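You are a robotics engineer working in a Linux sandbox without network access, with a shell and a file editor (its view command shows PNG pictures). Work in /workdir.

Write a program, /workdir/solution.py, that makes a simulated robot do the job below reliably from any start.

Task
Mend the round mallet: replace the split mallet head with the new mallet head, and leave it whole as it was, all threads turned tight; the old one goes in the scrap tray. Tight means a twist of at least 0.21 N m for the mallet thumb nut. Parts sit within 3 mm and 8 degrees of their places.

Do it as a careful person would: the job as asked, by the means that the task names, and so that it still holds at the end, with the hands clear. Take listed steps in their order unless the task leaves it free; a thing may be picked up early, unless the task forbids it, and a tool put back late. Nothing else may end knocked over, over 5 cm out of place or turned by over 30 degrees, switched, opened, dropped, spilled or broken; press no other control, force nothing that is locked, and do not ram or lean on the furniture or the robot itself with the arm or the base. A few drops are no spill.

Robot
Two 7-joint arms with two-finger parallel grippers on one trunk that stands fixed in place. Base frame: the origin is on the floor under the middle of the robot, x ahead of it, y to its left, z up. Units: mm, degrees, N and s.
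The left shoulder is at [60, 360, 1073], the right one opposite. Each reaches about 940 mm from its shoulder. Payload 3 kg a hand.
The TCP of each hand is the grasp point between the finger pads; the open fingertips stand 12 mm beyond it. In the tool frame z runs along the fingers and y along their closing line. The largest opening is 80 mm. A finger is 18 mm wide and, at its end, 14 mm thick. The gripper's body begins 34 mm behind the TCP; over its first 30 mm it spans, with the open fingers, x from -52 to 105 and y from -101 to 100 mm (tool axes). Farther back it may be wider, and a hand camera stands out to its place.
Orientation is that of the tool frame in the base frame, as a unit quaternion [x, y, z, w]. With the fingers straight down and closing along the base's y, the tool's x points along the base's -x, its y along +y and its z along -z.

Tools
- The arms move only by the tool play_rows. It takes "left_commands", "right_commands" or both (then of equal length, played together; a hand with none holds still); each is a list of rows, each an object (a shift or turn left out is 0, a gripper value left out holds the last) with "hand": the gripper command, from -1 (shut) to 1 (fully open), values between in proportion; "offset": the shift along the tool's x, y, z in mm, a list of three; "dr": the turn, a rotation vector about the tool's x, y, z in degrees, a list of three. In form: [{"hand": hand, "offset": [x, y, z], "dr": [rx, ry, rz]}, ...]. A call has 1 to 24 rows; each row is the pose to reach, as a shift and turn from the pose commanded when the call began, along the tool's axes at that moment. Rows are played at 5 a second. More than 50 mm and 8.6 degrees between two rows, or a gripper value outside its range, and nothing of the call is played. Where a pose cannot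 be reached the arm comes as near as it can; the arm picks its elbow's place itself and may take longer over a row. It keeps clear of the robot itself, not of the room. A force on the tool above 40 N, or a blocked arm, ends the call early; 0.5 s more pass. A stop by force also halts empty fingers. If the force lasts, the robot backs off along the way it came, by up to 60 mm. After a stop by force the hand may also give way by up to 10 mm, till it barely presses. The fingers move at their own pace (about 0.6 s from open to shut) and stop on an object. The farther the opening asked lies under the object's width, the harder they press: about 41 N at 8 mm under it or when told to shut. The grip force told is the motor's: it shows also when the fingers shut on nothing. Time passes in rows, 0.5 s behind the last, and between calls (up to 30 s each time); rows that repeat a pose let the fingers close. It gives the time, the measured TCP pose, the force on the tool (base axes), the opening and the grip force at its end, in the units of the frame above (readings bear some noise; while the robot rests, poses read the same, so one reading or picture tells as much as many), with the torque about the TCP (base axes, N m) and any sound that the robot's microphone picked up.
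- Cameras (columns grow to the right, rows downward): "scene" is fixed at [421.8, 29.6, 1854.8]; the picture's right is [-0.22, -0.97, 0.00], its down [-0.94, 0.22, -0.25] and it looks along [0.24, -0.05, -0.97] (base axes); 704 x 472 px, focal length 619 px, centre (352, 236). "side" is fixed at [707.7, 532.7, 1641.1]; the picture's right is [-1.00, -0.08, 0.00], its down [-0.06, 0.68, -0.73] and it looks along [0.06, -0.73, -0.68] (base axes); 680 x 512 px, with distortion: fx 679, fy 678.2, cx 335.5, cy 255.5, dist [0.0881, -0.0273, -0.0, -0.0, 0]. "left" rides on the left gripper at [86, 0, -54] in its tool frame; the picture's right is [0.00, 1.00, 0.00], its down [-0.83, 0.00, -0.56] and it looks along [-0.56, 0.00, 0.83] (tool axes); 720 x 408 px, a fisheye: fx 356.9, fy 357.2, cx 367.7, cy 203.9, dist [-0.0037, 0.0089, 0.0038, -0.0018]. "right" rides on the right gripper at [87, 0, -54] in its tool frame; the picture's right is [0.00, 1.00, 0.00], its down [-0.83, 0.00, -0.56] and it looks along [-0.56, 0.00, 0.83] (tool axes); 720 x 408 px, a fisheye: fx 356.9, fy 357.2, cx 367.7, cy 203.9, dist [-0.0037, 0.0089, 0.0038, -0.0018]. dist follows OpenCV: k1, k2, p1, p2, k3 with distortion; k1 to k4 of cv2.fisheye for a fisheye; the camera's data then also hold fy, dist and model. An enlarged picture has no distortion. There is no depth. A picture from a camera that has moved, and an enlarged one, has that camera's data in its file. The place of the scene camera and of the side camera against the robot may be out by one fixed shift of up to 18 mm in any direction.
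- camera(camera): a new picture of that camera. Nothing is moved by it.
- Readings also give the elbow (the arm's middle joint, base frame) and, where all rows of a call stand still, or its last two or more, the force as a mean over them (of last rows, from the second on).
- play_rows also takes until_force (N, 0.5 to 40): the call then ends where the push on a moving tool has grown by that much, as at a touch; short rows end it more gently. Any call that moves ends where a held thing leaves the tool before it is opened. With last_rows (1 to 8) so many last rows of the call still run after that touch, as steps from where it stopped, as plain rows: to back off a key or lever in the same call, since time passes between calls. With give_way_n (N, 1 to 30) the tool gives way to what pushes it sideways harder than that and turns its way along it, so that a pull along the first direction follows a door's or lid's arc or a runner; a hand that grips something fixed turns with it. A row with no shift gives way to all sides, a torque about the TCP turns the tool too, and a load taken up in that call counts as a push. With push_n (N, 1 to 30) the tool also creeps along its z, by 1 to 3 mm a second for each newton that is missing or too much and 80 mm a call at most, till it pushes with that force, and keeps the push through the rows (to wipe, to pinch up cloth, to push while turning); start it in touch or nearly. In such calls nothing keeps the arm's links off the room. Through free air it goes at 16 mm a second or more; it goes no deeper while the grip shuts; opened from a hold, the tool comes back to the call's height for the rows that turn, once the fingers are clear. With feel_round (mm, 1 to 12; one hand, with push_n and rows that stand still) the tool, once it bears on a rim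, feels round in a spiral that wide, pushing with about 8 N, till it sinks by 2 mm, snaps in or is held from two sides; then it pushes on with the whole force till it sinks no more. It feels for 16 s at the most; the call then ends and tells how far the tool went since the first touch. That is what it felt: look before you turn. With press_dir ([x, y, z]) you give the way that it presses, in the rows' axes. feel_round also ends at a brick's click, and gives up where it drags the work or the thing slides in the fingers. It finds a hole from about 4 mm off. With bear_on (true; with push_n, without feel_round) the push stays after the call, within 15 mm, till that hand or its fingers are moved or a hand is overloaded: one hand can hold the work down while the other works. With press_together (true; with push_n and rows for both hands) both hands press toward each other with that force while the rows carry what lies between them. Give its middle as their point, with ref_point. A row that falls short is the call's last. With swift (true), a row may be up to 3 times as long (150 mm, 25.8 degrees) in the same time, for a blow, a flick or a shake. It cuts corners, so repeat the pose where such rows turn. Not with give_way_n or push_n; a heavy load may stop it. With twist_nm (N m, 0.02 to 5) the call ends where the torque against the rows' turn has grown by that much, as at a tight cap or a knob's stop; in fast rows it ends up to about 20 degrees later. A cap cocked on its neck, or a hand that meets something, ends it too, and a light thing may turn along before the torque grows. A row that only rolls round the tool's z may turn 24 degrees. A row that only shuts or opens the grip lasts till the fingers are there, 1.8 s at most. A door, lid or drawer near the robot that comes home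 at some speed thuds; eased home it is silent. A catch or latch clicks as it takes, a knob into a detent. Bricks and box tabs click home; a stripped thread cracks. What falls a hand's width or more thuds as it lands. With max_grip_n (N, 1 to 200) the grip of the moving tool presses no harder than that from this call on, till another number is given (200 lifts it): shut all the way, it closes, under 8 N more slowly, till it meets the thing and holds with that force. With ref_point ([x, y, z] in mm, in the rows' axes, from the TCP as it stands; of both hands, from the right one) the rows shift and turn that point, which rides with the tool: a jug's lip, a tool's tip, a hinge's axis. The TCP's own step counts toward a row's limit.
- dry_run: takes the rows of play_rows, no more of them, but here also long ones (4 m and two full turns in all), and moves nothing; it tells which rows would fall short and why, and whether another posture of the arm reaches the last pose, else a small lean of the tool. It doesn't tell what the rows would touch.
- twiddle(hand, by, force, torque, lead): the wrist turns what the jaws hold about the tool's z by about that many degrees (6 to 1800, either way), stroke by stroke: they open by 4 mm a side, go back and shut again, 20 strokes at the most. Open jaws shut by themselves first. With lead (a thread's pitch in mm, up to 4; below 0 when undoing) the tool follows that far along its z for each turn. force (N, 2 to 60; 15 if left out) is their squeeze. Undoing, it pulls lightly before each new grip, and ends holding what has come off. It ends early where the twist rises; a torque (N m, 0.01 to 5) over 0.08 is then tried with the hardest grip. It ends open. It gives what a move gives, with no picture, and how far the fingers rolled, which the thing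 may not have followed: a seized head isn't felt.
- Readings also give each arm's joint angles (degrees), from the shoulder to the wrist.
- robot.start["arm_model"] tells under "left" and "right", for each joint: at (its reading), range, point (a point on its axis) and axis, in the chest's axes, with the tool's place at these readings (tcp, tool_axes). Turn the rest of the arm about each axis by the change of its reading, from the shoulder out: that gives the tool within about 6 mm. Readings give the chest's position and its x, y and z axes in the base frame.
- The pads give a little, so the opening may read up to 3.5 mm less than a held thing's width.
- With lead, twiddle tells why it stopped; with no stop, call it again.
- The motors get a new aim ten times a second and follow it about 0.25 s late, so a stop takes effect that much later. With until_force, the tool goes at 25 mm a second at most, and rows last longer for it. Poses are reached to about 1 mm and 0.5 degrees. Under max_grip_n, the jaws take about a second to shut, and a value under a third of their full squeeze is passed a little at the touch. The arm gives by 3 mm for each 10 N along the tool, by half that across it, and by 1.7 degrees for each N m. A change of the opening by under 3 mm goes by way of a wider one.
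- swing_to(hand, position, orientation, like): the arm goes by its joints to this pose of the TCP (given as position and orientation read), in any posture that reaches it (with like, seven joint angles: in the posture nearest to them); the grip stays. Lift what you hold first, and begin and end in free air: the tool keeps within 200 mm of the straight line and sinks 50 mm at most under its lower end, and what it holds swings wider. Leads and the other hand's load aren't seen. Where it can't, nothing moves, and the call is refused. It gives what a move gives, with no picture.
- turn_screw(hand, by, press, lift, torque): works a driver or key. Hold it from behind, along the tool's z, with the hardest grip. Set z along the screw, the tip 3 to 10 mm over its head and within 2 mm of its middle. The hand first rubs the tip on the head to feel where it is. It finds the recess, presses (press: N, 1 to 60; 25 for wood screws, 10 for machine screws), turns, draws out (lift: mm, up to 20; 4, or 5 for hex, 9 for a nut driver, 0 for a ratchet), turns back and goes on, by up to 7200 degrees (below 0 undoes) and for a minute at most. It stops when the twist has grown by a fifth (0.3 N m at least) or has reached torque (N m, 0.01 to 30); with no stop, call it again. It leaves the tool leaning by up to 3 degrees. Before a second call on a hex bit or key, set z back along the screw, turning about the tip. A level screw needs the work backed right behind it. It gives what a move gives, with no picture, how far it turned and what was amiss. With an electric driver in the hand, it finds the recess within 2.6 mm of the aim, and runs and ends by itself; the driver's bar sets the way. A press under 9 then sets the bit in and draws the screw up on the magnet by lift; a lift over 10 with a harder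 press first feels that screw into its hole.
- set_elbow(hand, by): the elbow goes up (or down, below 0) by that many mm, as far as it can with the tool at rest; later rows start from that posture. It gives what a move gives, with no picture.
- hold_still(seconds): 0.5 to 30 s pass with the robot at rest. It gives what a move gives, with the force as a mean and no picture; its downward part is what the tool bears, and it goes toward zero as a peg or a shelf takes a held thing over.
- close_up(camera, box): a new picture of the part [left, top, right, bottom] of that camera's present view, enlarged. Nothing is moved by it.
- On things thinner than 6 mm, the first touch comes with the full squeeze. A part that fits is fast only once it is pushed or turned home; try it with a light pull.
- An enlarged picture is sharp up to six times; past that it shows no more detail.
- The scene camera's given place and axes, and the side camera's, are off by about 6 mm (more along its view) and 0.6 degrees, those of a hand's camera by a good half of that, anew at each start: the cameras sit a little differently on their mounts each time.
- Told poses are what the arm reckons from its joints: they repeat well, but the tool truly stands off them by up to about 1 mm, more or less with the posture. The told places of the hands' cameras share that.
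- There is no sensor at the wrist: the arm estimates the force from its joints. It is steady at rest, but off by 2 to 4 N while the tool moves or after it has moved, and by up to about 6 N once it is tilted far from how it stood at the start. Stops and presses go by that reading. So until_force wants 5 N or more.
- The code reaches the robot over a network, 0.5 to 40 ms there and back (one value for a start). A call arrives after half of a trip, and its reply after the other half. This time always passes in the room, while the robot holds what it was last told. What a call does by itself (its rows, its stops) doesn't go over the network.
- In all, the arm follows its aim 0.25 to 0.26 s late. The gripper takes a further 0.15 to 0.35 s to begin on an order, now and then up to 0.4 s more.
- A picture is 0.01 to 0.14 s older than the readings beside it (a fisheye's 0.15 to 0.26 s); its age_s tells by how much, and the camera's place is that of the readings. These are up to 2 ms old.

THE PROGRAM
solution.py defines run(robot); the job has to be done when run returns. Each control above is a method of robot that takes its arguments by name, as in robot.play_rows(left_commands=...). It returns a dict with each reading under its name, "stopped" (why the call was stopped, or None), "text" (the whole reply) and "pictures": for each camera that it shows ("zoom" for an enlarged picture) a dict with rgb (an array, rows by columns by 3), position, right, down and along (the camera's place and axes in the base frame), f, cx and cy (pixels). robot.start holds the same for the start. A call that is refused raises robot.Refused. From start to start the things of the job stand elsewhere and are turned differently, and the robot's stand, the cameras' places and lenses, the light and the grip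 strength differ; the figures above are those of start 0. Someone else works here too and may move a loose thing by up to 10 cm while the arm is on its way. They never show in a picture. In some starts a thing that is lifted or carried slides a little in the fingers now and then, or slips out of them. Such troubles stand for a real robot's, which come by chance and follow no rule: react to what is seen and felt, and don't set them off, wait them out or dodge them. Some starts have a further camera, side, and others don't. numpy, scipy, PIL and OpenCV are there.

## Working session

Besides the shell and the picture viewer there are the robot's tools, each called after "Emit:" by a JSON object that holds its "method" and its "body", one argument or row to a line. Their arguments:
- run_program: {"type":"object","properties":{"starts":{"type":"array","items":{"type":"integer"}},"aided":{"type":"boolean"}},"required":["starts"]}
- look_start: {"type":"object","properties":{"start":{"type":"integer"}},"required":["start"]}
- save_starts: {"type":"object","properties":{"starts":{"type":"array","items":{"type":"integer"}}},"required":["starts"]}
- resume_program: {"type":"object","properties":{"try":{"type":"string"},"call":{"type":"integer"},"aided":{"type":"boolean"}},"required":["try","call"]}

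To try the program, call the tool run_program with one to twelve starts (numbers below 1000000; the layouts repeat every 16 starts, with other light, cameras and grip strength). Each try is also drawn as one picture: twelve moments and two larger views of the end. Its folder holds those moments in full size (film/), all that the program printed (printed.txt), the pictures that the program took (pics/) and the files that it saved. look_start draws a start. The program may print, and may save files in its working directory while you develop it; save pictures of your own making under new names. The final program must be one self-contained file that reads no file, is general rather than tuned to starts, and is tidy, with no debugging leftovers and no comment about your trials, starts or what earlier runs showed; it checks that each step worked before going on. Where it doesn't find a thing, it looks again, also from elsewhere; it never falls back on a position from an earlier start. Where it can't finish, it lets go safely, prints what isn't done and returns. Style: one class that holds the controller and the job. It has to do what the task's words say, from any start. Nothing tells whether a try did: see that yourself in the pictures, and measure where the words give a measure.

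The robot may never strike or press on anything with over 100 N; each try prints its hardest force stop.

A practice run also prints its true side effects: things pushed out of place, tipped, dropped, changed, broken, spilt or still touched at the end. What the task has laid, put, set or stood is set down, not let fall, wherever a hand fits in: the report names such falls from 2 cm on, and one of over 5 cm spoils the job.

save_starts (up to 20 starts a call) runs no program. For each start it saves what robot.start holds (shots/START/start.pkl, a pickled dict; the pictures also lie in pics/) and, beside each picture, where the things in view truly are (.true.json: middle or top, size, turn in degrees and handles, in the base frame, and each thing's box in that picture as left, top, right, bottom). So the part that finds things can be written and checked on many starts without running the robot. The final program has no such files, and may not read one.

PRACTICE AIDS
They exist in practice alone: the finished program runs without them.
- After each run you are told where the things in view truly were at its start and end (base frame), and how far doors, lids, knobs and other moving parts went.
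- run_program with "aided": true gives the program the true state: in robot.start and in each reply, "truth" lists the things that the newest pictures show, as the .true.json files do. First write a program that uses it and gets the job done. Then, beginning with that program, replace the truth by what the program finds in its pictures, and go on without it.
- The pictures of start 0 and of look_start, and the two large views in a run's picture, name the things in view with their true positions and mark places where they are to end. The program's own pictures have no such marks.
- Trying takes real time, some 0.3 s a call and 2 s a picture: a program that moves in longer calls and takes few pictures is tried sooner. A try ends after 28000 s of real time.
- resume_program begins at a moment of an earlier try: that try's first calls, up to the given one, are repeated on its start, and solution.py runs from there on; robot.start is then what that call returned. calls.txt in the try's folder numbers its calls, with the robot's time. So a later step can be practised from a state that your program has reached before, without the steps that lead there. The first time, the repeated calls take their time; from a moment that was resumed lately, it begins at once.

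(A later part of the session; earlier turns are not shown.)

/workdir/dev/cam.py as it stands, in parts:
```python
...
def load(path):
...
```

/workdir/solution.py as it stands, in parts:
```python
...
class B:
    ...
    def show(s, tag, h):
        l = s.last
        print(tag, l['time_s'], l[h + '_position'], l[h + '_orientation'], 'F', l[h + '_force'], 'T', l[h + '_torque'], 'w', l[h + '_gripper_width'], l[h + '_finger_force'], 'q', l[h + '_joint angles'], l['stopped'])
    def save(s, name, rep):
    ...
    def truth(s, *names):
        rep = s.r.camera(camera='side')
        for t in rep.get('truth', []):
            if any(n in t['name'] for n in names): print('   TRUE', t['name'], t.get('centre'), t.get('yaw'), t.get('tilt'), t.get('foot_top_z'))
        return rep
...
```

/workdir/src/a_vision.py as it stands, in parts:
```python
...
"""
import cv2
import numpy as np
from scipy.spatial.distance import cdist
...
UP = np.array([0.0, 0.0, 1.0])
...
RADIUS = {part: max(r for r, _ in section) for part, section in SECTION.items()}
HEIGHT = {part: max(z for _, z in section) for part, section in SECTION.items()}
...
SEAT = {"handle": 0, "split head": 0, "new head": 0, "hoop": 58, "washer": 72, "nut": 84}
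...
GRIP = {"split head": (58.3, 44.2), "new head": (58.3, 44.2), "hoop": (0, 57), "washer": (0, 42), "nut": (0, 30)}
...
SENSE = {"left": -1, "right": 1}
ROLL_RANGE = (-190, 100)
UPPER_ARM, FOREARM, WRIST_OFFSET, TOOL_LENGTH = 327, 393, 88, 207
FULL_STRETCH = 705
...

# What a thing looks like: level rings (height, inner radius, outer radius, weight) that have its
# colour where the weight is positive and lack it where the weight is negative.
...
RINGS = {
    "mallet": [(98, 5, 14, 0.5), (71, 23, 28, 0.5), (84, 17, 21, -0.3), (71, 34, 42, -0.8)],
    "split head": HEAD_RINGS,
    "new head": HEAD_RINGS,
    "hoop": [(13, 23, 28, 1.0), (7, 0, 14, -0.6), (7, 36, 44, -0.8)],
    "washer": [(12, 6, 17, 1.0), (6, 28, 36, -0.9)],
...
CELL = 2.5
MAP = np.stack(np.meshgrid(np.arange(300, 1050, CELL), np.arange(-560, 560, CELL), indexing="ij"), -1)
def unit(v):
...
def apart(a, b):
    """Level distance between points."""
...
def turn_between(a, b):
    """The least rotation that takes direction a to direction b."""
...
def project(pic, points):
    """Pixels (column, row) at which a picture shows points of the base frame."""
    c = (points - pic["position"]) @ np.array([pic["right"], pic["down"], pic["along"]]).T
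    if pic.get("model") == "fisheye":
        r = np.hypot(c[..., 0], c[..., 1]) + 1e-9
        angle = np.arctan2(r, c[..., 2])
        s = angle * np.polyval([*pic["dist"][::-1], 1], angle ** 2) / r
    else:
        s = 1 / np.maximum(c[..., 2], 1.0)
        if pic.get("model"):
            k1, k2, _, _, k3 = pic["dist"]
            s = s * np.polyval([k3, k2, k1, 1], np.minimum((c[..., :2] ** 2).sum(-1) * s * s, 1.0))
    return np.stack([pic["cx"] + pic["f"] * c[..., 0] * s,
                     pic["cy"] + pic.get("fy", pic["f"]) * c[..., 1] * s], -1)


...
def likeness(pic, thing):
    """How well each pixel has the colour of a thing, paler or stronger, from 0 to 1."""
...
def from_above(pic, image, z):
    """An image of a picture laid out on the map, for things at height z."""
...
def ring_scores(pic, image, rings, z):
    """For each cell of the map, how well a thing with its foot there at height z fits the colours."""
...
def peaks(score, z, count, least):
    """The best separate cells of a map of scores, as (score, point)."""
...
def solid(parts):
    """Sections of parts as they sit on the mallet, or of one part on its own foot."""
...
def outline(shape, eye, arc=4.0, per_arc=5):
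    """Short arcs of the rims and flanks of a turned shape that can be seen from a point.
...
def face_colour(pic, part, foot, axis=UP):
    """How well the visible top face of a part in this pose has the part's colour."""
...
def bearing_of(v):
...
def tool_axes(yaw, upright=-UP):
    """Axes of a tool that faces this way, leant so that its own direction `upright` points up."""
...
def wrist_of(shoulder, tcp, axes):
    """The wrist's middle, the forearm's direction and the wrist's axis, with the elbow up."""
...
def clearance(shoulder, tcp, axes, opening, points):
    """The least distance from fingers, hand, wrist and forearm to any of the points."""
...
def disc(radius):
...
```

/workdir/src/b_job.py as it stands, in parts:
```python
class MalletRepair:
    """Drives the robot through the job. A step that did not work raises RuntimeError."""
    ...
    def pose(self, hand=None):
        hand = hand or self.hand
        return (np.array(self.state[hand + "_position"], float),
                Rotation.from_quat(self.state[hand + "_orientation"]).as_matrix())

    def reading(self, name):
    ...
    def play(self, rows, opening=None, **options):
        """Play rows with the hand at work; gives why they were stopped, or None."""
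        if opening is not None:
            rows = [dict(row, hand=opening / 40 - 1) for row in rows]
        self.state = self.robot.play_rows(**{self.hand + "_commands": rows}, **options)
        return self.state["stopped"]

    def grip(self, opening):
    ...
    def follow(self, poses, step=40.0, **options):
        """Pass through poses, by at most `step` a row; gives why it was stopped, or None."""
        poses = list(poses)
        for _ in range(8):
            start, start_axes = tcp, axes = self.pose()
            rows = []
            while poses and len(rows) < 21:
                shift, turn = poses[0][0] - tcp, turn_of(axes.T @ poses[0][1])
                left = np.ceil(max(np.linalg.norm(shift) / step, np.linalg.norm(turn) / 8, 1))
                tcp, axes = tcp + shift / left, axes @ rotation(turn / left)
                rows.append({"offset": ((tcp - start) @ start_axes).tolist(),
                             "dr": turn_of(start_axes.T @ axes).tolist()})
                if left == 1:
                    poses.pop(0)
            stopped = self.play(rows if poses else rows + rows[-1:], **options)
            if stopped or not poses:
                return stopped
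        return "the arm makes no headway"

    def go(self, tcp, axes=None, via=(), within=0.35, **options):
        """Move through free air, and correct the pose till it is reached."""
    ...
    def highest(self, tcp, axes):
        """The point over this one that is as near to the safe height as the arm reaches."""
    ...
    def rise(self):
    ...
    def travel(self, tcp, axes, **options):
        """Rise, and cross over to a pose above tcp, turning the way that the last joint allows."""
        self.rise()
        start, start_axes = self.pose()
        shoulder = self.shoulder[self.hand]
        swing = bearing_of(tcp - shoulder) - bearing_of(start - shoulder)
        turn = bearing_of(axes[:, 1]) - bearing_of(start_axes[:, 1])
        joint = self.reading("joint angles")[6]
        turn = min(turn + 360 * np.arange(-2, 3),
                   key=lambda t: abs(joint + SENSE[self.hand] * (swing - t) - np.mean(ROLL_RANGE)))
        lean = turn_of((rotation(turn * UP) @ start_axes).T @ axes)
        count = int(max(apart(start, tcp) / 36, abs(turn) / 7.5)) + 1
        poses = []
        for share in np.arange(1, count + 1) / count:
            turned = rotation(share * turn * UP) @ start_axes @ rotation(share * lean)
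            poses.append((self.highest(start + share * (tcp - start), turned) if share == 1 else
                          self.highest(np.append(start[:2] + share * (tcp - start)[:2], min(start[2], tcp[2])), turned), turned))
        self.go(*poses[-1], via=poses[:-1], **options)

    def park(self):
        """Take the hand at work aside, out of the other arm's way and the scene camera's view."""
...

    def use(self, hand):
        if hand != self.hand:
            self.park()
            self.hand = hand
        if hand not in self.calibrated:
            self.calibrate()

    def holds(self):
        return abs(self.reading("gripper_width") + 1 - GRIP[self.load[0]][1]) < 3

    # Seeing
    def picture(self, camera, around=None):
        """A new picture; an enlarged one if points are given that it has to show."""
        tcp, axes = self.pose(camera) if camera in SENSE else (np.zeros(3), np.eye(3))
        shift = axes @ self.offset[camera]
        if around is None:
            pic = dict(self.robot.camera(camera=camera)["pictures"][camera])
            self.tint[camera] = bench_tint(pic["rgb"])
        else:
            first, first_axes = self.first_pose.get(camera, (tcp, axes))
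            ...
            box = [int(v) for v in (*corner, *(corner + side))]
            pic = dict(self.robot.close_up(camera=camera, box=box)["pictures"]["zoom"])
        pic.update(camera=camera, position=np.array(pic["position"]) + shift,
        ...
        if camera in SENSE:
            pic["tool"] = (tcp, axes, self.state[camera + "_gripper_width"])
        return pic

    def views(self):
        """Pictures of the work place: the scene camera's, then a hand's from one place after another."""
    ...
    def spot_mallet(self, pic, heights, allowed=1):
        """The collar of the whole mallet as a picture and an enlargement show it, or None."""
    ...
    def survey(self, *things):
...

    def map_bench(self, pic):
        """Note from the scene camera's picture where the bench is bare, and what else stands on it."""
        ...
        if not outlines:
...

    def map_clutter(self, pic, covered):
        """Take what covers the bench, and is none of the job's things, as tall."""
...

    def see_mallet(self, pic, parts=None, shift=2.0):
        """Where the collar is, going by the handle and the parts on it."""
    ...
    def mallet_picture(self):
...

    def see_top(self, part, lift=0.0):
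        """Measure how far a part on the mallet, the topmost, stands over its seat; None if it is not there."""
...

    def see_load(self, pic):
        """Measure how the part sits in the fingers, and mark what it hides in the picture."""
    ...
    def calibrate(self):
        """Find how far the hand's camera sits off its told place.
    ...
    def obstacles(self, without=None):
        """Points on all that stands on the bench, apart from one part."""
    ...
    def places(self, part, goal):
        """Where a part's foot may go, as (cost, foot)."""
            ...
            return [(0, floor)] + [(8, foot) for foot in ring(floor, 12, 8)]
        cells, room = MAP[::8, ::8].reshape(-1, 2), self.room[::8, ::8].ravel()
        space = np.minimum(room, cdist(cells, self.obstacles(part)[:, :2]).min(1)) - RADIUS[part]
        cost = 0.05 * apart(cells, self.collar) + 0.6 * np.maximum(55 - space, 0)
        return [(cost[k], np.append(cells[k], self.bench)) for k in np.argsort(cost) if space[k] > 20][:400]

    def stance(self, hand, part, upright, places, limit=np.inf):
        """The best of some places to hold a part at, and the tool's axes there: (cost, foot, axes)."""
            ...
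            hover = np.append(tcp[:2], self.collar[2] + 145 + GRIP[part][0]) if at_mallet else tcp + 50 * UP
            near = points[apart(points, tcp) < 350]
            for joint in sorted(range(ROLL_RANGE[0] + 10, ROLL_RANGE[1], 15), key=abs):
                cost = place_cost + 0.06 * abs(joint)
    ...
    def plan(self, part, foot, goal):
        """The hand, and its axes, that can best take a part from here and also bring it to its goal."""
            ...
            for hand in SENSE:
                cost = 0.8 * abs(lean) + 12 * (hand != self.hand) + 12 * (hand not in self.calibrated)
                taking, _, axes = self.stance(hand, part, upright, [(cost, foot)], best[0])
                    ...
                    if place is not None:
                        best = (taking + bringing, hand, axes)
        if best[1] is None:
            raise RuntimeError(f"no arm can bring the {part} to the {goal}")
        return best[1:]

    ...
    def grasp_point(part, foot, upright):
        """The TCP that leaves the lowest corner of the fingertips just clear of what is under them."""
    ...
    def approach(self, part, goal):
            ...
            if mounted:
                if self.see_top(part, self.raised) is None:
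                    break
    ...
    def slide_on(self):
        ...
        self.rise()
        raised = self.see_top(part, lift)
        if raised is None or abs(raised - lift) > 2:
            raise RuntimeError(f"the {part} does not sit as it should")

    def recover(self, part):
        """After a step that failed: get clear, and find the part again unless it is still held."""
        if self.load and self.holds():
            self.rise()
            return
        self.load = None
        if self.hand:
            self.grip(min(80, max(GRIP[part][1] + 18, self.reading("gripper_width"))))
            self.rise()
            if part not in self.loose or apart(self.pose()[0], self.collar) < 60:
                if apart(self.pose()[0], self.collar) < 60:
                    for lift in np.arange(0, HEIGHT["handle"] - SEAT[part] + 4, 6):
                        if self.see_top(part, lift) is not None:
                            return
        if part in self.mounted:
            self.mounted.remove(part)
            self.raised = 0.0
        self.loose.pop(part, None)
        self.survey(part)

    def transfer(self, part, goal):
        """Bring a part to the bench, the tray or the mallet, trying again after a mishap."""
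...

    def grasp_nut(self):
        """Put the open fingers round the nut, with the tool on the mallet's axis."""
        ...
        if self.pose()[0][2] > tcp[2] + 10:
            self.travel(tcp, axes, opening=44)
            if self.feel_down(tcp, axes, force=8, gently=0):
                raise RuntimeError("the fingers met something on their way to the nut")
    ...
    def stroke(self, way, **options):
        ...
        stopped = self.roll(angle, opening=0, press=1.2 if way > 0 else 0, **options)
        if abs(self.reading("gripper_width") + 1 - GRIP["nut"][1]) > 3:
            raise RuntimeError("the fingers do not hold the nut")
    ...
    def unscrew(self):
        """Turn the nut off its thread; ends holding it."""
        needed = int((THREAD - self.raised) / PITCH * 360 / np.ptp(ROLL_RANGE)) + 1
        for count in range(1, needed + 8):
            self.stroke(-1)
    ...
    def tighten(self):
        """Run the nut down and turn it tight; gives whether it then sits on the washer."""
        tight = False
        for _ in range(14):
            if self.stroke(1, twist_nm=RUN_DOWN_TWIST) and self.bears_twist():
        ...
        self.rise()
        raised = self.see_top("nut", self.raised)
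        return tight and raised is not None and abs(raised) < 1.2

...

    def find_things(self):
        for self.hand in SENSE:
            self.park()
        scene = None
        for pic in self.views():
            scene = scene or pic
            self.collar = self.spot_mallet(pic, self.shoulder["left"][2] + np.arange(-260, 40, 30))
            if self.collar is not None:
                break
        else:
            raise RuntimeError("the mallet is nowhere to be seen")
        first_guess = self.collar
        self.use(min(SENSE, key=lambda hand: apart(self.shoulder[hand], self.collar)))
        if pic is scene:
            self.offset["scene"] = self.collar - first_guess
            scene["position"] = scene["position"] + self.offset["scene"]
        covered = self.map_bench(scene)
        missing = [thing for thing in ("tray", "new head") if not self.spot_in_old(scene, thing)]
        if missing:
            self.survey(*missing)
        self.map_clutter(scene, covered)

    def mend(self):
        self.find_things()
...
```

```bash
cd /workdir; python - <<'EOF'
s=open('src/a_vision.py').read()
s=s.replace("ROLL_RANGE = (-190, 100)","ROLL_RANGE = (-188, 100)")
s=s.replace('''# What a thing looks like''','''# How clear the edges under a part's outline are at least when the part is there.
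CLEAR = {"split head": 0.35, "new head": 0.39, "hoop": 0.45, "washer": 0.45, "nut": 0.47}

# What a thing looks like''')
open('src/a_vision.py','w').write(s)
s=open('src/b_job.py').read()
a=s.index("            poses.append((self.highest(start + share * (tcp - start), turned) if"); b=s.index("        self.go(*poses[-1], via")
s=s[:a]+"            poses.append((self.highest(start + share * (tcp - start), turned), turned))\n"+s[b:]
s=s.replace('''    def use(self, hand):
        if hand != self.hand:
            self.park()
            self.hand = hand
        if hand not in self.calibrated:
            self.calibrate()
''','''    def switch_to(self, hand):
        if hand != self.hand:
            self.park()
            self.hand = hand

    def use(self, hand=None):
        """Work with this hand, or with the one nearer to the mallet."""
        self.switch_to(hand or min(SENSE, key=lambda side: apart(self.shoulder[side], self.collar)))
        if self.hand not in self.calibrated:
            self.calibrate()
''')
s=s.replace('''                if hand != self.hand:
                    self.park()
                    self.hand = hand
                shoulder''','''                self.switch_to(hand)
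                shoulder''')
a=s.index("    def see_top("); b=s.index("    def see_load(")
s=s[:a]+'''    def see_top(self, part, lifts=None):
        """Whether a part is the topmost on the mallet, about so far over its seat; notes how far."""
        pic = self.mallet_picture()
        below = [other for other in self.mounted if other != part]
        seat = self.collar + SEAT[part] * UP
        fits = [fit(pic, solid([part]), seat + lift * UP, shift=(1, 1, 2)) for lift in lifts or [self.raised]]
        foot, _, clearness = max(fits, key=lambda f: f[2] * (apart(f[0], seat) < 3))
        if clearness < CLEAR[part] or apart(foot, seat) > 3 or face_colour(pic, part, foot) < 0.25:
            return False
        self.collar = self.see_mallet(pic, below + [part] if abs(foot[2] - seat[2]) < 1.5 else below)
        self.mounted, self.raised = below + [part], foot[2] - self.collar[2] - SEAT[part]
        return True

'''+s[b:]
s=s.replace("if self.see_top(part, self.raised) is None:","if not self.see_top(part):")
s=s.replace('''        raised = self.see_top(part, lift)
        if raised is None or abs(raised - lift) > 2:''','''        if not self.see_top(part) or abs(self.raised - lift) > 2:''')
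a=s.index("    def recover("); b=s.index("    def transfer(")
s=s[:a]+'''    def recover(self, part):
        """After a step that failed: get clear, and find the part again unless it is still held."""
        if self.load and self.holds():
            return self.rise()
        self.load = None
        if self.hand:
            self.grip(min(80, max(GRIP[part][1] + 18, self.reading("gripper_width"))))
            self.rise()
        if part in self.mounted or self.hand and apart(self.pose()[0], self.collar) < 60:
            self.over_mallet()
            if self.see_top(part, range(0, HEIGHT["handle"] - SEAT[part] + 4, 5)):
                return
        if part in self.mounted:
            self.mounted.remove(part)
            self.raised = 0.0
        self.loose.pop(part, None)
        self.survey(part)

'''+s[b:]
s=s.replace('''    def holds(self):
        return abs(self.reading("gripper_width") + 1 - GRIP[self.load[0]][1]) < 3
''','''    def over_mallet(self):
        self.use()
        self.travel(self.collar, tool_axes(bearing_of(self.collar - self.shoulder[self.hand])), within=2)

    def holds(self, part=None):
        """Whether the fingers stand as wide as the load, or this part, is."""
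        return abs(self.reading("gripper_width") + 1 - GRIP[part or self.load[0]][1]) < 3
''')
s=s.replace('''        if abs(self.reading("gripper_width") + 1 - GRIP["nut"][1]) > 3:''','''        if not self.holds("nut"):''')
s=s.replace('''        tcp, axes = self.pose()
        self.load = (part, (foot - tcp) @ axes, UP @ axes)
        if not self.holds():
            self.load = None
            raise RuntimeError(f"the fingers did not get the {part}")
''','''        if not self.holds(part):
            raise RuntimeError(f"the fingers did not get the {part}")
        tcp, axes = self.pose()
        self.load = (part, (foot - tcp) @ axes, UP @ axes)
''')
s=s.replace('''            self.travel(tcp, axes, opening=44)
''','''            self.go(tcp + 20 * UP, axes)
''')
s=s.replace('''        """Turn the nut off its thread; ends holding it."""
''','''        """Turn the nut off its thread; ends holding it."""
        self.face_nut()
''')
s=s.replace('''        tight = False
        for _ in range(14):''','''        self.face_nut()
        tight = False
        for _ in range(14):''')
s=s.replace('''        raised = self.see_top("nut", self.raised)
        return tight and raised is not None and abs(raised) < 1.2''','''        return self.see_top("nut", range(0, 10, 3)) and abs(self.raised) < 1.2 and tight''')
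s=s.replace('''    def grasp_nut(self):''','''    def face_nut(self):
        self.over_mallet()
        if not self.see_top("nut"):
            raise RuntimeError("the nut is not seen on the mallet")

    def grasp_nut(self):''')
a=s.index("    def find_things("); b=s.index("    def mend(")
s=s[:a]+'''    def find_things(self):
        for hand in SENSE:
            self.switch_to(hand)
        for pic in self.views():
            self.collar = self.spot_mallet(pic, self.shoulder["left"][2] + np.arange(-260, 40, 30))
            if self.collar is not None:
                break
        else:
            raise RuntimeError("the mallet is nowhere to be seen")
        first_sight = self.collar
        self.use()
        if pic["camera"] == "scene":
            self.offset["scene"] = self.collar - first_sight
        self.park()
        scene = self.picture("scene")
        covered = self.map_bench(scene)
        self.survey("tray", "new head")
        self.map_clutter(scene, covered)

'''+s[b:]
s=s.replace("        self.use(min(SENSE, key=lambda hand: apart(self.shoulder[hand], self.collar)))\n","")
open('src/b_job.py','w').write(s)
EOF
cat > src/z_trace.py <<'EOF'


# ---- development trace
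import time as _time, functools as _ft
_log = open("trace.txt", "w"); _n = [0]; _job = [None]; _depth = [0]
np.set_printoptions(precision=1, suppress=True, linewidth=250)
def _p(*a):
    print("%6.1f" % _job[0].state["time_s"], " " * _depth[0], *a, file=_log, flush=True)
def _s(v):
    if isinstance(v, dict): return "pic"
    if isinstance(v, np.ndarray): return str(v) if v.size < 4 else ("yaw%.0f/lean%.1f" % (bearing_of(-v[:, 0]), np.degrees(np.arccos(min(1, -v[2, 2])))) if v.shape == (3, 3) else "arr")
    if isinstance(v, (tuple, list)): return "(" + ",".join(_s(x) for x in v[:4]) + ")"
    return "%.2f" % v if isinstance(v, float) else str(v)
_fit = fit
def fit(pic, shape, foot, axis=UP, shift=3.0, tilt=0.0):
    f, a, e = _fit(pic, shape, foot, axis, shift, tilt)
    _p("fit#%d" % pic["n"], len(shape), f, "d", f - foot, *(("tilt", np.degrees(a[:2])) if tilt else ()), "e%.2f" % e)
    im = pic.setdefault("draw", pic["rgb"][:, :, ::-1].copy()); A = turn_between(UP, a)
    for u in project(pic, f + outline(shape, (pic["position"] - f) @ A)[0][:, 2] @ A.T):
        if np.abs(u).max() < 5000: cv2.circle(im, (int(u[0]), int(u[1])), 2, (0, 255, 0), -1)
    cv2.imwrite("f%03d.jpg" % pic["n"], im, [1, 80])
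    return f, a, e
def _wrap(name):
    old = getattr(MalletRepair, name)
    def new(self, *a, **k):
        _job[0] = self; _p(">", name, *map(_s, a)); _depth[0] += 1; t = _time.process_time()
        try: r = old(self, *a, **k)
        except Exception as e:
            _p("!!", name, repr(e)); raise
        finally: _depth[0] -= 1
        if r is not None: _p("<", name, _s(r), *(["cpu%.1f" % (_time.process_time() - t)] if _time.process_time() - t > 1 else []))
        return r
    setattr(MalletRepair, name, new)
for _m in "calibrate spot_mallet see_top look_round plan pick carry set_down slide_on recover transfer unscrew tighten bears_twist survey feel_down".split(): _wrap(_m)
_play = MalletRepair.play
def _play2(self, rows, opening=None, **k):
    _job[0] = self; r = _play(self, rows, opening, **k); st = self.state; h = self.hand
    extra = [l[:140] for l in st["text"].split("\n") if not l.startswith(("left", "right", "chest", "time_s"))]
    if k or r or extra or len(rows) == 1 and opening is not None:
        _p(" play", h[0], len(rows), k or "", np.array(st[h + "_position"]), "F", np.array(st[h + "_force"]), "Tz", st[h + "_torque"][2], "w", st[h + "_gripper_width"], "g", st[h + "_finger_force"], "q7", st[h + "_joint angles"][6], extra or "")
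    return r
MalletRepair.play = _play2
class _Spy:
    def __init__(s, r): s.r = r; s.truth = None; s.calls = 0
    def __getattr__(s, n):
        f = getattr(s.r, n)
        if n not in ("camera", "close_up", "play_rows"): return f
        def g(**k):
            rep = f(**k); s.calls += 1
            if n != "play_rows": s.truth = rep.get("truth")
            return rep
        return g
_pic = MalletRepair.picture
def _pic2(self, camera, around=None):
    _job[0] = self; p = _pic(self, camera, around); _n[0] += 1; p["n"] = _n[0]
    T = [(t["name"].split()[-2][:3] + t["name"].split()[-1][:3], t["centre"][:2], t["foot_top_z"][0], *([t["tilt"]] if t["tilt"] else [])) for t in self.robot.truth or [] if "centre" in t]
    _p("pic#%d" % _n[0], "call", self.robot.calls, camera, "zoom" if around is not None else "wide", str(T).replace(".0", "").replace("'", "").replace(", ", ",") if T and around is not None else "")
    if around is None: cv2.imwrite("f%03d.jpg" % _n[0], p["rgb"][:, :, ::-1], [1, 85])
    return p
MalletRepair.picture = _pic2
_run = run
def run(robot):
    _run(_Spy(robot)); j = _job[0]
    _p("END", {k: v for k, v in j.offset.items()}, j.collar, j.loose, j.tray)
EOF
cat > build.sh <<'EOF'
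#!/bin/bash
cd /workdir
if [ "$1" = final ]; then cat src/a_vision.py src/b_job.py > solution.py; else cat src/a_vision.py src/b_job.py src/z_trace.py > solution.py; fi
python -c "import ast;ast.parse(open('/workdir/solution.py').read())"
EOF
chmod +x build.sh; cat > dev/p1.py <<'EOF'
import sys,time,pickle,json
src=open('src/a_vision.py').read()+open('src/b_job.py').read(); exec(src)
np.set_printoptions(precision=0,suppress=True)
class R: pass
ims=[]
for k in map(int,sys.argv[1:]):
    d=f'shots/{k}'; st=pickle.load(open(d+'/start.pkl','rb')); r=R(); r.start=st
    r.camera=lambda camera:{'pictures':st['pictures']}
    T={t['name']:t for c in st['pictures'] for t in json.load(open(f'{d}/pics/000_{c}.true.json'))['things']}
    j=MalletRepair(r); j.collar=np.array(T['mallet thumb nut']['centre'])-91*UP; j.bench=850.
    j.loose['new head']=np.array(T['new mallet head']['centre'])-36*UP; j.tray=(np.array(T['mallet scrap']['top'])-4*UP,T['mallet scrap']['yaw'])
    p=j.picture('scene'); br=likeness(p,'nut'); C=max((x for z in range(840,1100,40) for x in peaks(ring_scores(p,br,RINGS['mallet'],z),z,1,0.15)),key=lambda c:c[0])[1]
    ray=unit(C+99*UP-p['position']); C=C+ray*(966-C[2])/ray[2]; C=fit(p,solid(j.mounted),C,shift=(4,4,1))[0]; j.offset['scene']=j.collar-C; p=j.picture('scene')
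    j.map_clutter(p,j.map_bench(p))
    j.hand=min(SENSE,key=lambda s:apart(j.shoulder[s],j.collar)); j.calibrated={j.hand}
    im=np.clip(from_above(p,p['rgb'][:,:,::-1].copy(),850.),0,255); im[j.room<1]//=2
    cell=lambda q:tuple(int(v) for v in((q[:2]-MAP[0,0])/CELL)[::-1])
    for q in j.clutter: cv2.circle(im,cell(q),1,(0,0,255),-1)
    out=[]; t=time.time()
    for part,goal in [('nut','bench'),('washer','bench'),('hoop','bench'),('split head','tray'),('new head','mallet'),('hoop','mallet'),('washer','mallet'),('nut','mallet')]:
        foot=j.loose[part] if goal=='mallet' else j.collar+SEAT[part]*UP
        try: h,axes=j.plan(part,foot,goal)
        except RuntimeError as e: out.append(str(e)); break
        j.hand=h; j.calibrated.add(h); up=UP@axes
        if goal!='mallet':
            j.mounted.remove(part); c,foot,axes=j.stance(h,part,up,j.places(part,goal))
        tcp=j.grasp_point(part,foot,up); gap=clearance(j.shoulder[h],tcp,axes,GRIP[part][1]+18,j.obstacles(part))
        out.append('%s:%s l%d y%d g%d s%d'%(part[:2],h[0],np.degrees(np.arcsin(up[0])).round(),bearing_of(-axes[:,0]),gap,np.linalg.norm(wrist_of(j.shoulder[h],tcp,axes)[0]-j.shoulder[h])))
        if goal=='mallet': j.loose.pop(part); j.mounted.append(part)
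        else: j.loose[part]=foot; cv2.circle(im,cell(foot),int(RADIUS[part]/CELL),(0,255,0),1)
    print(k,' | '.join(out[:5]+[o[:4] for o in out[5:]]),'%.1fs'%(time.time()-t)); ims.append(im[::-1,::-1])
while len(ims)%4: ims.append(0*ims[0])
cv2.imwrite('dev/o.png',np.vstack([np.hstack(ims[i:i+4]) for i in range(0,len(ims),4)]))
EOF
python dev/p1.py 0 1 2 3 4 5 6 7 8 9 10 11 12 13 14 15
```

```text
0 nu:r l0 y72 g29 s469 | wa:r l-8 y68 g29 s549 | ho:r l0 y7 g17 s661 | sp:r l0 y153 g27 s639 | ne:r l-8 y-146 g31 s660 | ho:r | wa:r | nu:r 10.1s
1 nu:r l0 y71 g31 s528 | wa:r l0 y39 g28 s645 | ho:r l-8 y21 g24 s693 | sp:r l-30 y62 g26 s701 | ne:l l-30 y70 g11 s651 | ho:r | wa:r | nu:r 9.6s
2 nu:r l0 y66 g31 s477 | wa:r l0 y53 g33 s621 | ho:r l0 y20 g17 s557 | sp:r l-8 y5 g33 s663 | ne:r l0 y25 g52 s690 | ho:r | wa:r | nu:r 7.3s
3 nu:r l0 y62 g31 s443 | wa:r l0 y47 g28 s649 | ho:r l-8 y13 g25 s466 | sp:r l0 y-8 g33 s632 | ne:r l0 y35 g32 s673 | ho:r | wa:r | nu:r 3.3s
4 nu:r l0 y67 g36 s418 | wa:r l0 y35 g29 s537 | ho:r l0 y46 g53 s662 | sp:r l0 y16 g33 s645 | ne:r l0 y-58 g21 s512 | ho:r | wa:r | nu:r 2.0s
5 nu:r l0 y63 g32 s424 | wa:r l0 y13 g17 s494 | ho:r l0 y153 g17 s700 | sp:r l0 y157 g24 s609 | ne:r l-8 y-49 g32 s615 | ho:r | wa:r | nu:r 10.8s
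6 nu:r l0 y66 g31 s477 | wa:r l0 y38 g40 s621 | ho:r l0 y20 g17 s556 | sp:r l-8 y5 g33 s663 | ne:r l-15 y9 g31 s678 | ho:r | wa:r | nu:r 7.3s
7 nu:r l0 y48 g26 s424 | wa:r l0 y33 g25 s608 | ho:r l8 y66 g11 s678 | sp:l l0 y-17 g33 s686 | ne:r l0 y33 g29 s576 | ho:r | wa:r | nu:r 10.9s
8 nu:r l0 y-19 g29 s647 | wa:r l0 y61 g33 s690 | ho:r l-22 y-24 g13 s543 | sp:r l-8 y-26 g26 s698 | ne:r l0 y61 g23 s661 | ho:r | wa:r | nu:r 16.7s
9 nu:r l0 y62 g31 s443 | wa:r l0 y74 g24 s538 | ho:r l0 y61 g20 s634 | sp:r l0 y175 g26 s629 | ne:r l-22 y79 g19 s695 | ho:r | wa:r | nu:r 5.3s
10 nu:l l0 y-51 g34 s413 | wa:l l0 y34 g32 s382 | ho:l l0 y-77 g17 s506 | sp:l l0 y-20 g33 s676 | ne:l l-8 y-161 g12 s596 | ho:l | wa:l | nu:l 1.6s
11 nu:l l0 y-13 g29 s513 | wa:l l0 y40 g33 s455 | ho:l l-22 y50 g35 s643 | sp:l l-15 y-86 g21 s689 | ne:l l0 y-31 g42 s628 | ho:l | wa:l | nu:l 3.8s
12 nu:r l0 y100 g30 s630 | wa:r l8 y48 g12 s701 | ho:r l0 y11 g17 s693 | sp:r l0 y22 g33 s676 | ne:l l-8 y0 g30 s656 | ho:r | wa:r | nu:r 30.2s
13 nu:r l0 y72 g35 s469 | wa:r l0 y23 g19 s543 | ho:r l8 y95 g14 s656 | sp:r l-8 y9 g33 s671 | ne:r l0 y95 g27 s672 | ho:r | wa:r | nu:r 10.6s
14 nu:l l0 y-5 g30 s658 | wa:l l0 y1 g29 s652 | ho:l l0 y-73 g30 s678 | sp:l l-22 y-8 g33 s695 | ne:l l-8 y59 g30 s588 | ho:l | wa:l | nu:l 3.0s
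15 nu:r l-15 y-30 g18 s541 | wa:r l-15 y19 g16 s583 | ho:r l8 y-175 g11 s688 | sp:r l-8 y-20 g22 s660 | ne:l l8 y-86 g27 s529 | ho:l | wa:l | nu:l 43.5s
```

View /workdir/dev/o.png

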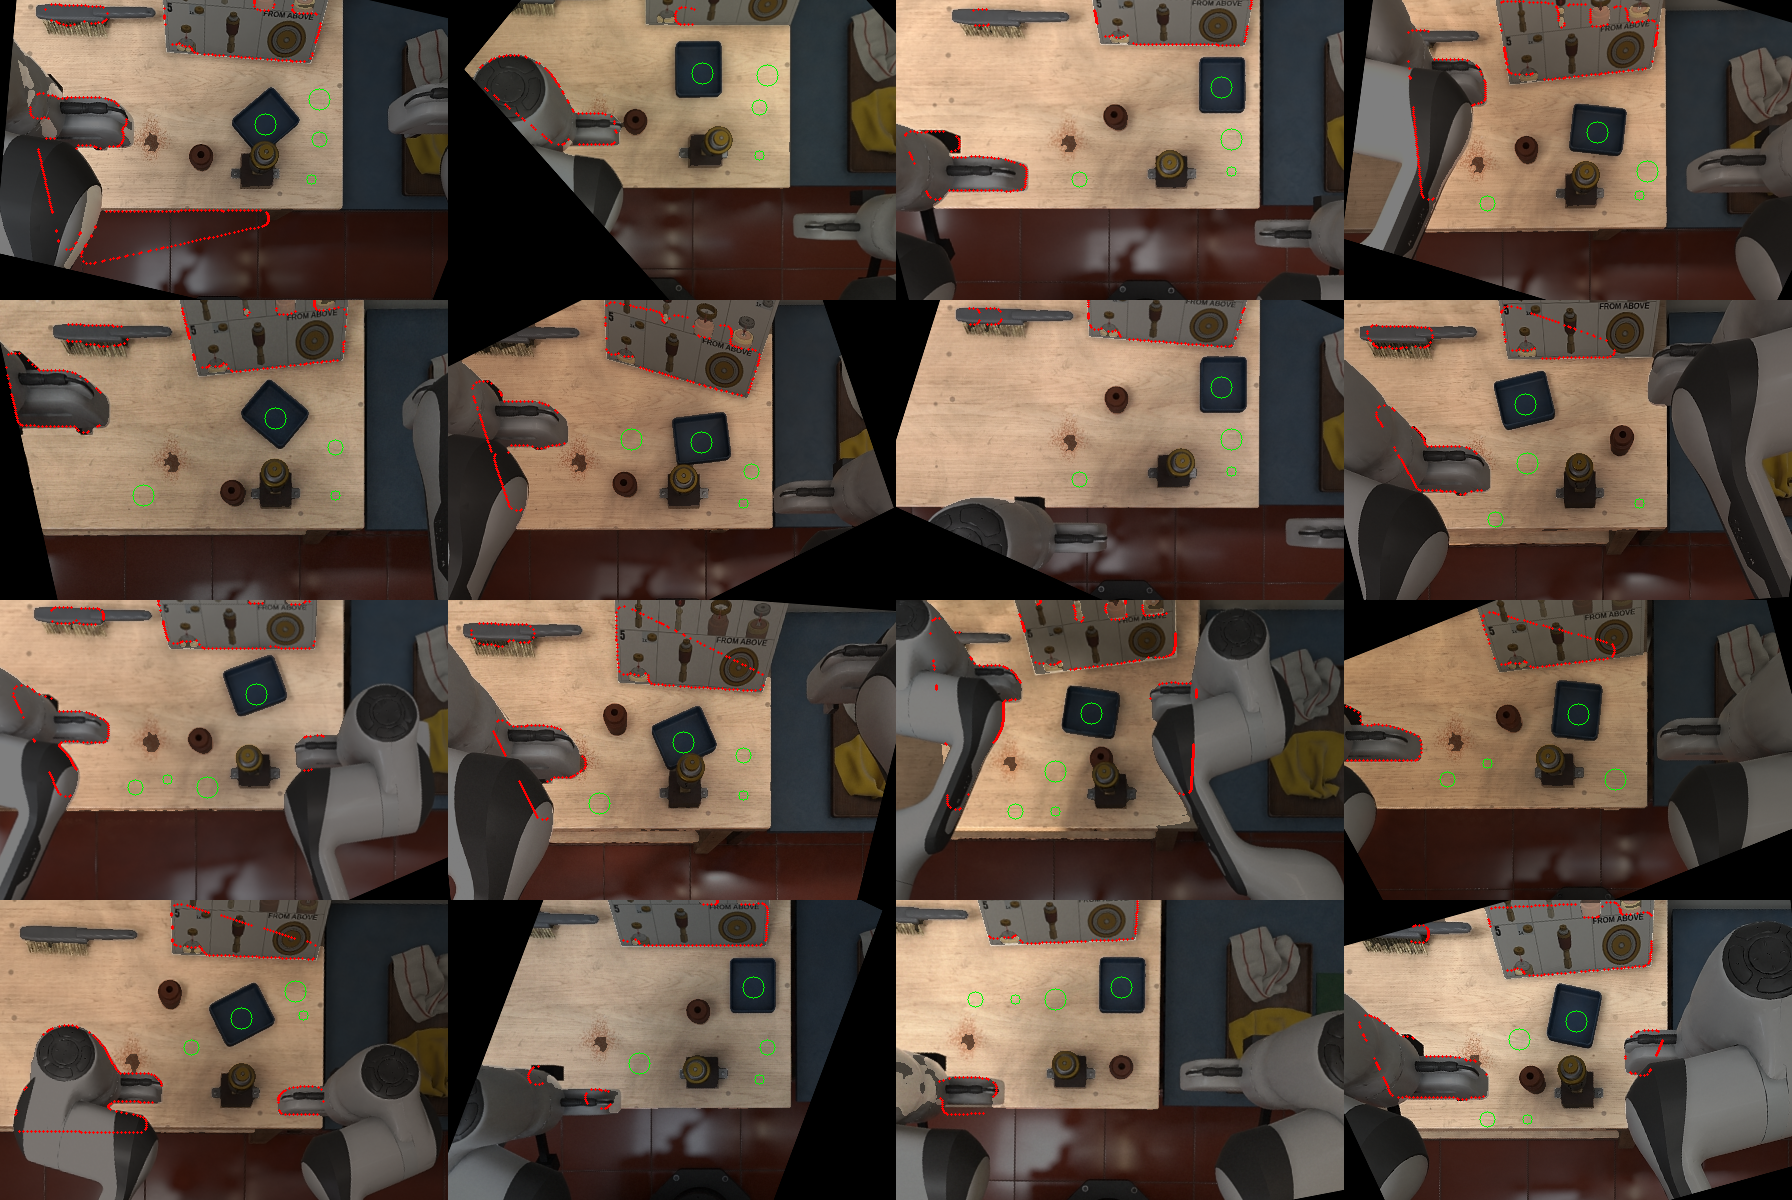

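```bash
cd /workdir; python - <<'EOF'
s=open('src/b_job.py').read()
a=s.index("    def map_bench("); b=s.index("    def see_mallet(")
s=s[:a]+'''    def hidden_by(self, pic, points, radius):
        """The cells of the map that balls round some points hide from a camera."""
        hidden, rays = np.zeros(MAP.shape[:2], np.uint8), points - pic["position"]
        for ray, stretch in zip(rays, (self.bench - pic["position"][2]) / rays[:, 2]):
            row, col = ((pic["position"] + stretch * ray)[:2] - MAP[0, 0]) / CELL
            if 0 < stretch < 10:
                cv2.circle(hidden, (int(col), int(row)), int(radius * stretch / CELL), 1, -1)
        return hidden > 0

    def map_bench(self, pic):
        """Note where the bench is, and where it is bare; gives the cells that something covers."""
        arms = [np.linspace(a, b, 8) for hand in SENSE for a, b in pairwise(
            [self.shoulder[hand], self.state[hand + "_elbow"],
             wrist_of(self.shoulder[hand], *self.pose(hand))[0], self.pose(hand)[0] + 50 * UP])]
        seen = from_above(pic, np.ones(pic["rgb"].shape[:2], np.float32), self.bench) > 0.9
        seen &= ~self.hidden_by(pic, np.vstack(arms), 115)
        wood = seen & (cv2.blur(from_above(pic, likeness(pic, "bench"), self.bench), (3, 3)) > 0.4)
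        _, labels, stats, _ = cv2.connectedComponentsWithStats(
            cv2.morphologyEx(wood.astype(np.uint8), cv2.MORPH_OPEN, disc(8)))
        if len(stats) < 2:
            raise RuntimeError("the bench is nowhere to be seen")
        bare = labels == 1 + stats[1:, cv2.CC_STAT_AREA].argmax()
        low, high = np.percentile(MAP[bare], [0.5, 99.5], axis=0)
        self.on_bench = ((MAP >= low) & (MAP <= high)).all(-1)
        self.room = CELL * cv2.distanceTransform(np.pad(bare, 1).astype(np.uint8), cv2.DIST_L2, 5)[1:-1, 1:-1]
        return self.on_bench & seen & ~bare

    def map_clutter(self, pic, covered):
        """Take whatever large thing covers the bench, and has no part in the job, as tall."""
        covered = covered & ~self.hidden_by(pic, self.obstacles(), 22)
        tall = cv2.morphologyEx(covered.astype(np.uint8), cv2.MORPH_OPEN, disc(24))
        rim = MAP[tall > cv2.erode(tall, disc(CELL))][::4]
        self.clutter = np.array([(x, y, self.bench + z) for x, y in rim for z in range(20, 240, 40)]).reshape(-1, 3)

'''+s[b:]
s=s.replace("MAP[::8, ::8].reshape(-1, 2), self.room[::8, ::8].ravel()","MAP[::10, ::10].reshape(-1, 2), self.room[::10, ::10].ravel()")
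s=s.replace("cost = 0.05 * apart(cells, self.collar) + 0.6 * np.maximum(55 - space, 0)","cost = 0.04 * apart(cells, self.collar) + 0.8 * np.maximum(65 - space, 0)")
s=s.replace("if space[k] > 20][:400]","if space[k] > 25]")
s=s.replace("12 * (hand != self.hand) + 12 * (hand not in self.calibrated)","6 * (hand != self.hand) + 6 * (hand not in self.calibrated)")
s=s.replace('''            near = points[apart(points, tcp) < 350]
''','''            if place_cost >= best[0] or np.linalg.norm(tcp - shoulder) > FULL_STRETCH + WRIST_OFFSET + TOOL_LENGTH:
                continue
            near = points[apart(points, tcp) < 350]
''')
s=s.replace('''                        best = (taking + bringing, hand, axes)
''','''                        best = (taking + bringing, hand, axes)
            if goal == "bench" and best[1]:
                break
''')
open('src/b_job.py','w').write(s)
s=open('src/a_vision.py').read()
s=s.replace("import cv2\n","from itertools import pairwise\n\nimport cv2\n")
open('src/a_vision.py','w').write(s)
EOF
python --version; python dev/p1.py 1 2 6 10 13 14 17 21; ./build.sh
```

```text
Python 3.13.15
1 nu:r l0 y54 g28 s667 | wa:r l0 y87 g26 s520 | ho:r l0 y143 g20 s588 | sp:r l-30 y62 g19 s694 | ne:l l-15 y-19 g60 s586 | ho:r | wa:r | nu:r 3.0s
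2 nu:r l0 y37 g29 s615 | wa:r l0 y82 g17 s535 | ho:r l0 y76 g17 s693 | sp:r l-8 y5 g33 s663 | ne:r l0 y25 g52 s690 | ho:r | wa:r | nu:r 2.5s
6 nu:r l0 y83 g27 s461 | wa:r l0 y76 g17 s693 | ho:l l0 y-9 g73 s641 | sp:r l-8 y5 g33 s663 | ne:r l-15 y9 g31 s678 | ho:l | wa:r | nu:r 3.3s
10 nu:l l0 y-14 g33 s422 | wa:l l0 y-59 g28 s525 | ho:l l0 y-36 g33 s382 | sp:l l0 y-5 g33 s676 | ne:l l-8 y-161 g12 s596 | ho:l | wa:l | nu:l 0.7s
13 nu:r l0 y73 g26 s472 | wa:l l0 y-36 g29 s639 | ho:l l0 y-12 g35 s677 | sp:r l-8 y9 g33 s671 | ne:r l0 y95 g27 s672 | ho:l | wa:l | nu:r 1.6s
14 nu:l l0 y-20 g39 s633 | wa:l l0 y-72 g30 s677 | ho:l l0 y2 g33 s702 | sp:l l-22 y-8 g33 s695 | ne:l l-8 y59 g30 s588 | ho:l | wa:l | nu:l 1.4s
17 nu:r l0 y54 g28 s667 | wa:r l0 y101 g29 s569 | ho:l l0 y-3 g72 s630 | sp:r l-30 y62 g19 s694 | ne:l l-15 y-19 g60 s586 | ho:l | wa:r | nu:r 2.6s
21 nu:l l0 y-15 g48 s659 | wa:l l0 y-7 g33 s612 | ho:l l0 y0 g35 s527 | sp:r l0 y67 g15 s609 | ne:l l0 y-53 g33 s492 | ho:l | wa:l | nu:l 1.7s
```

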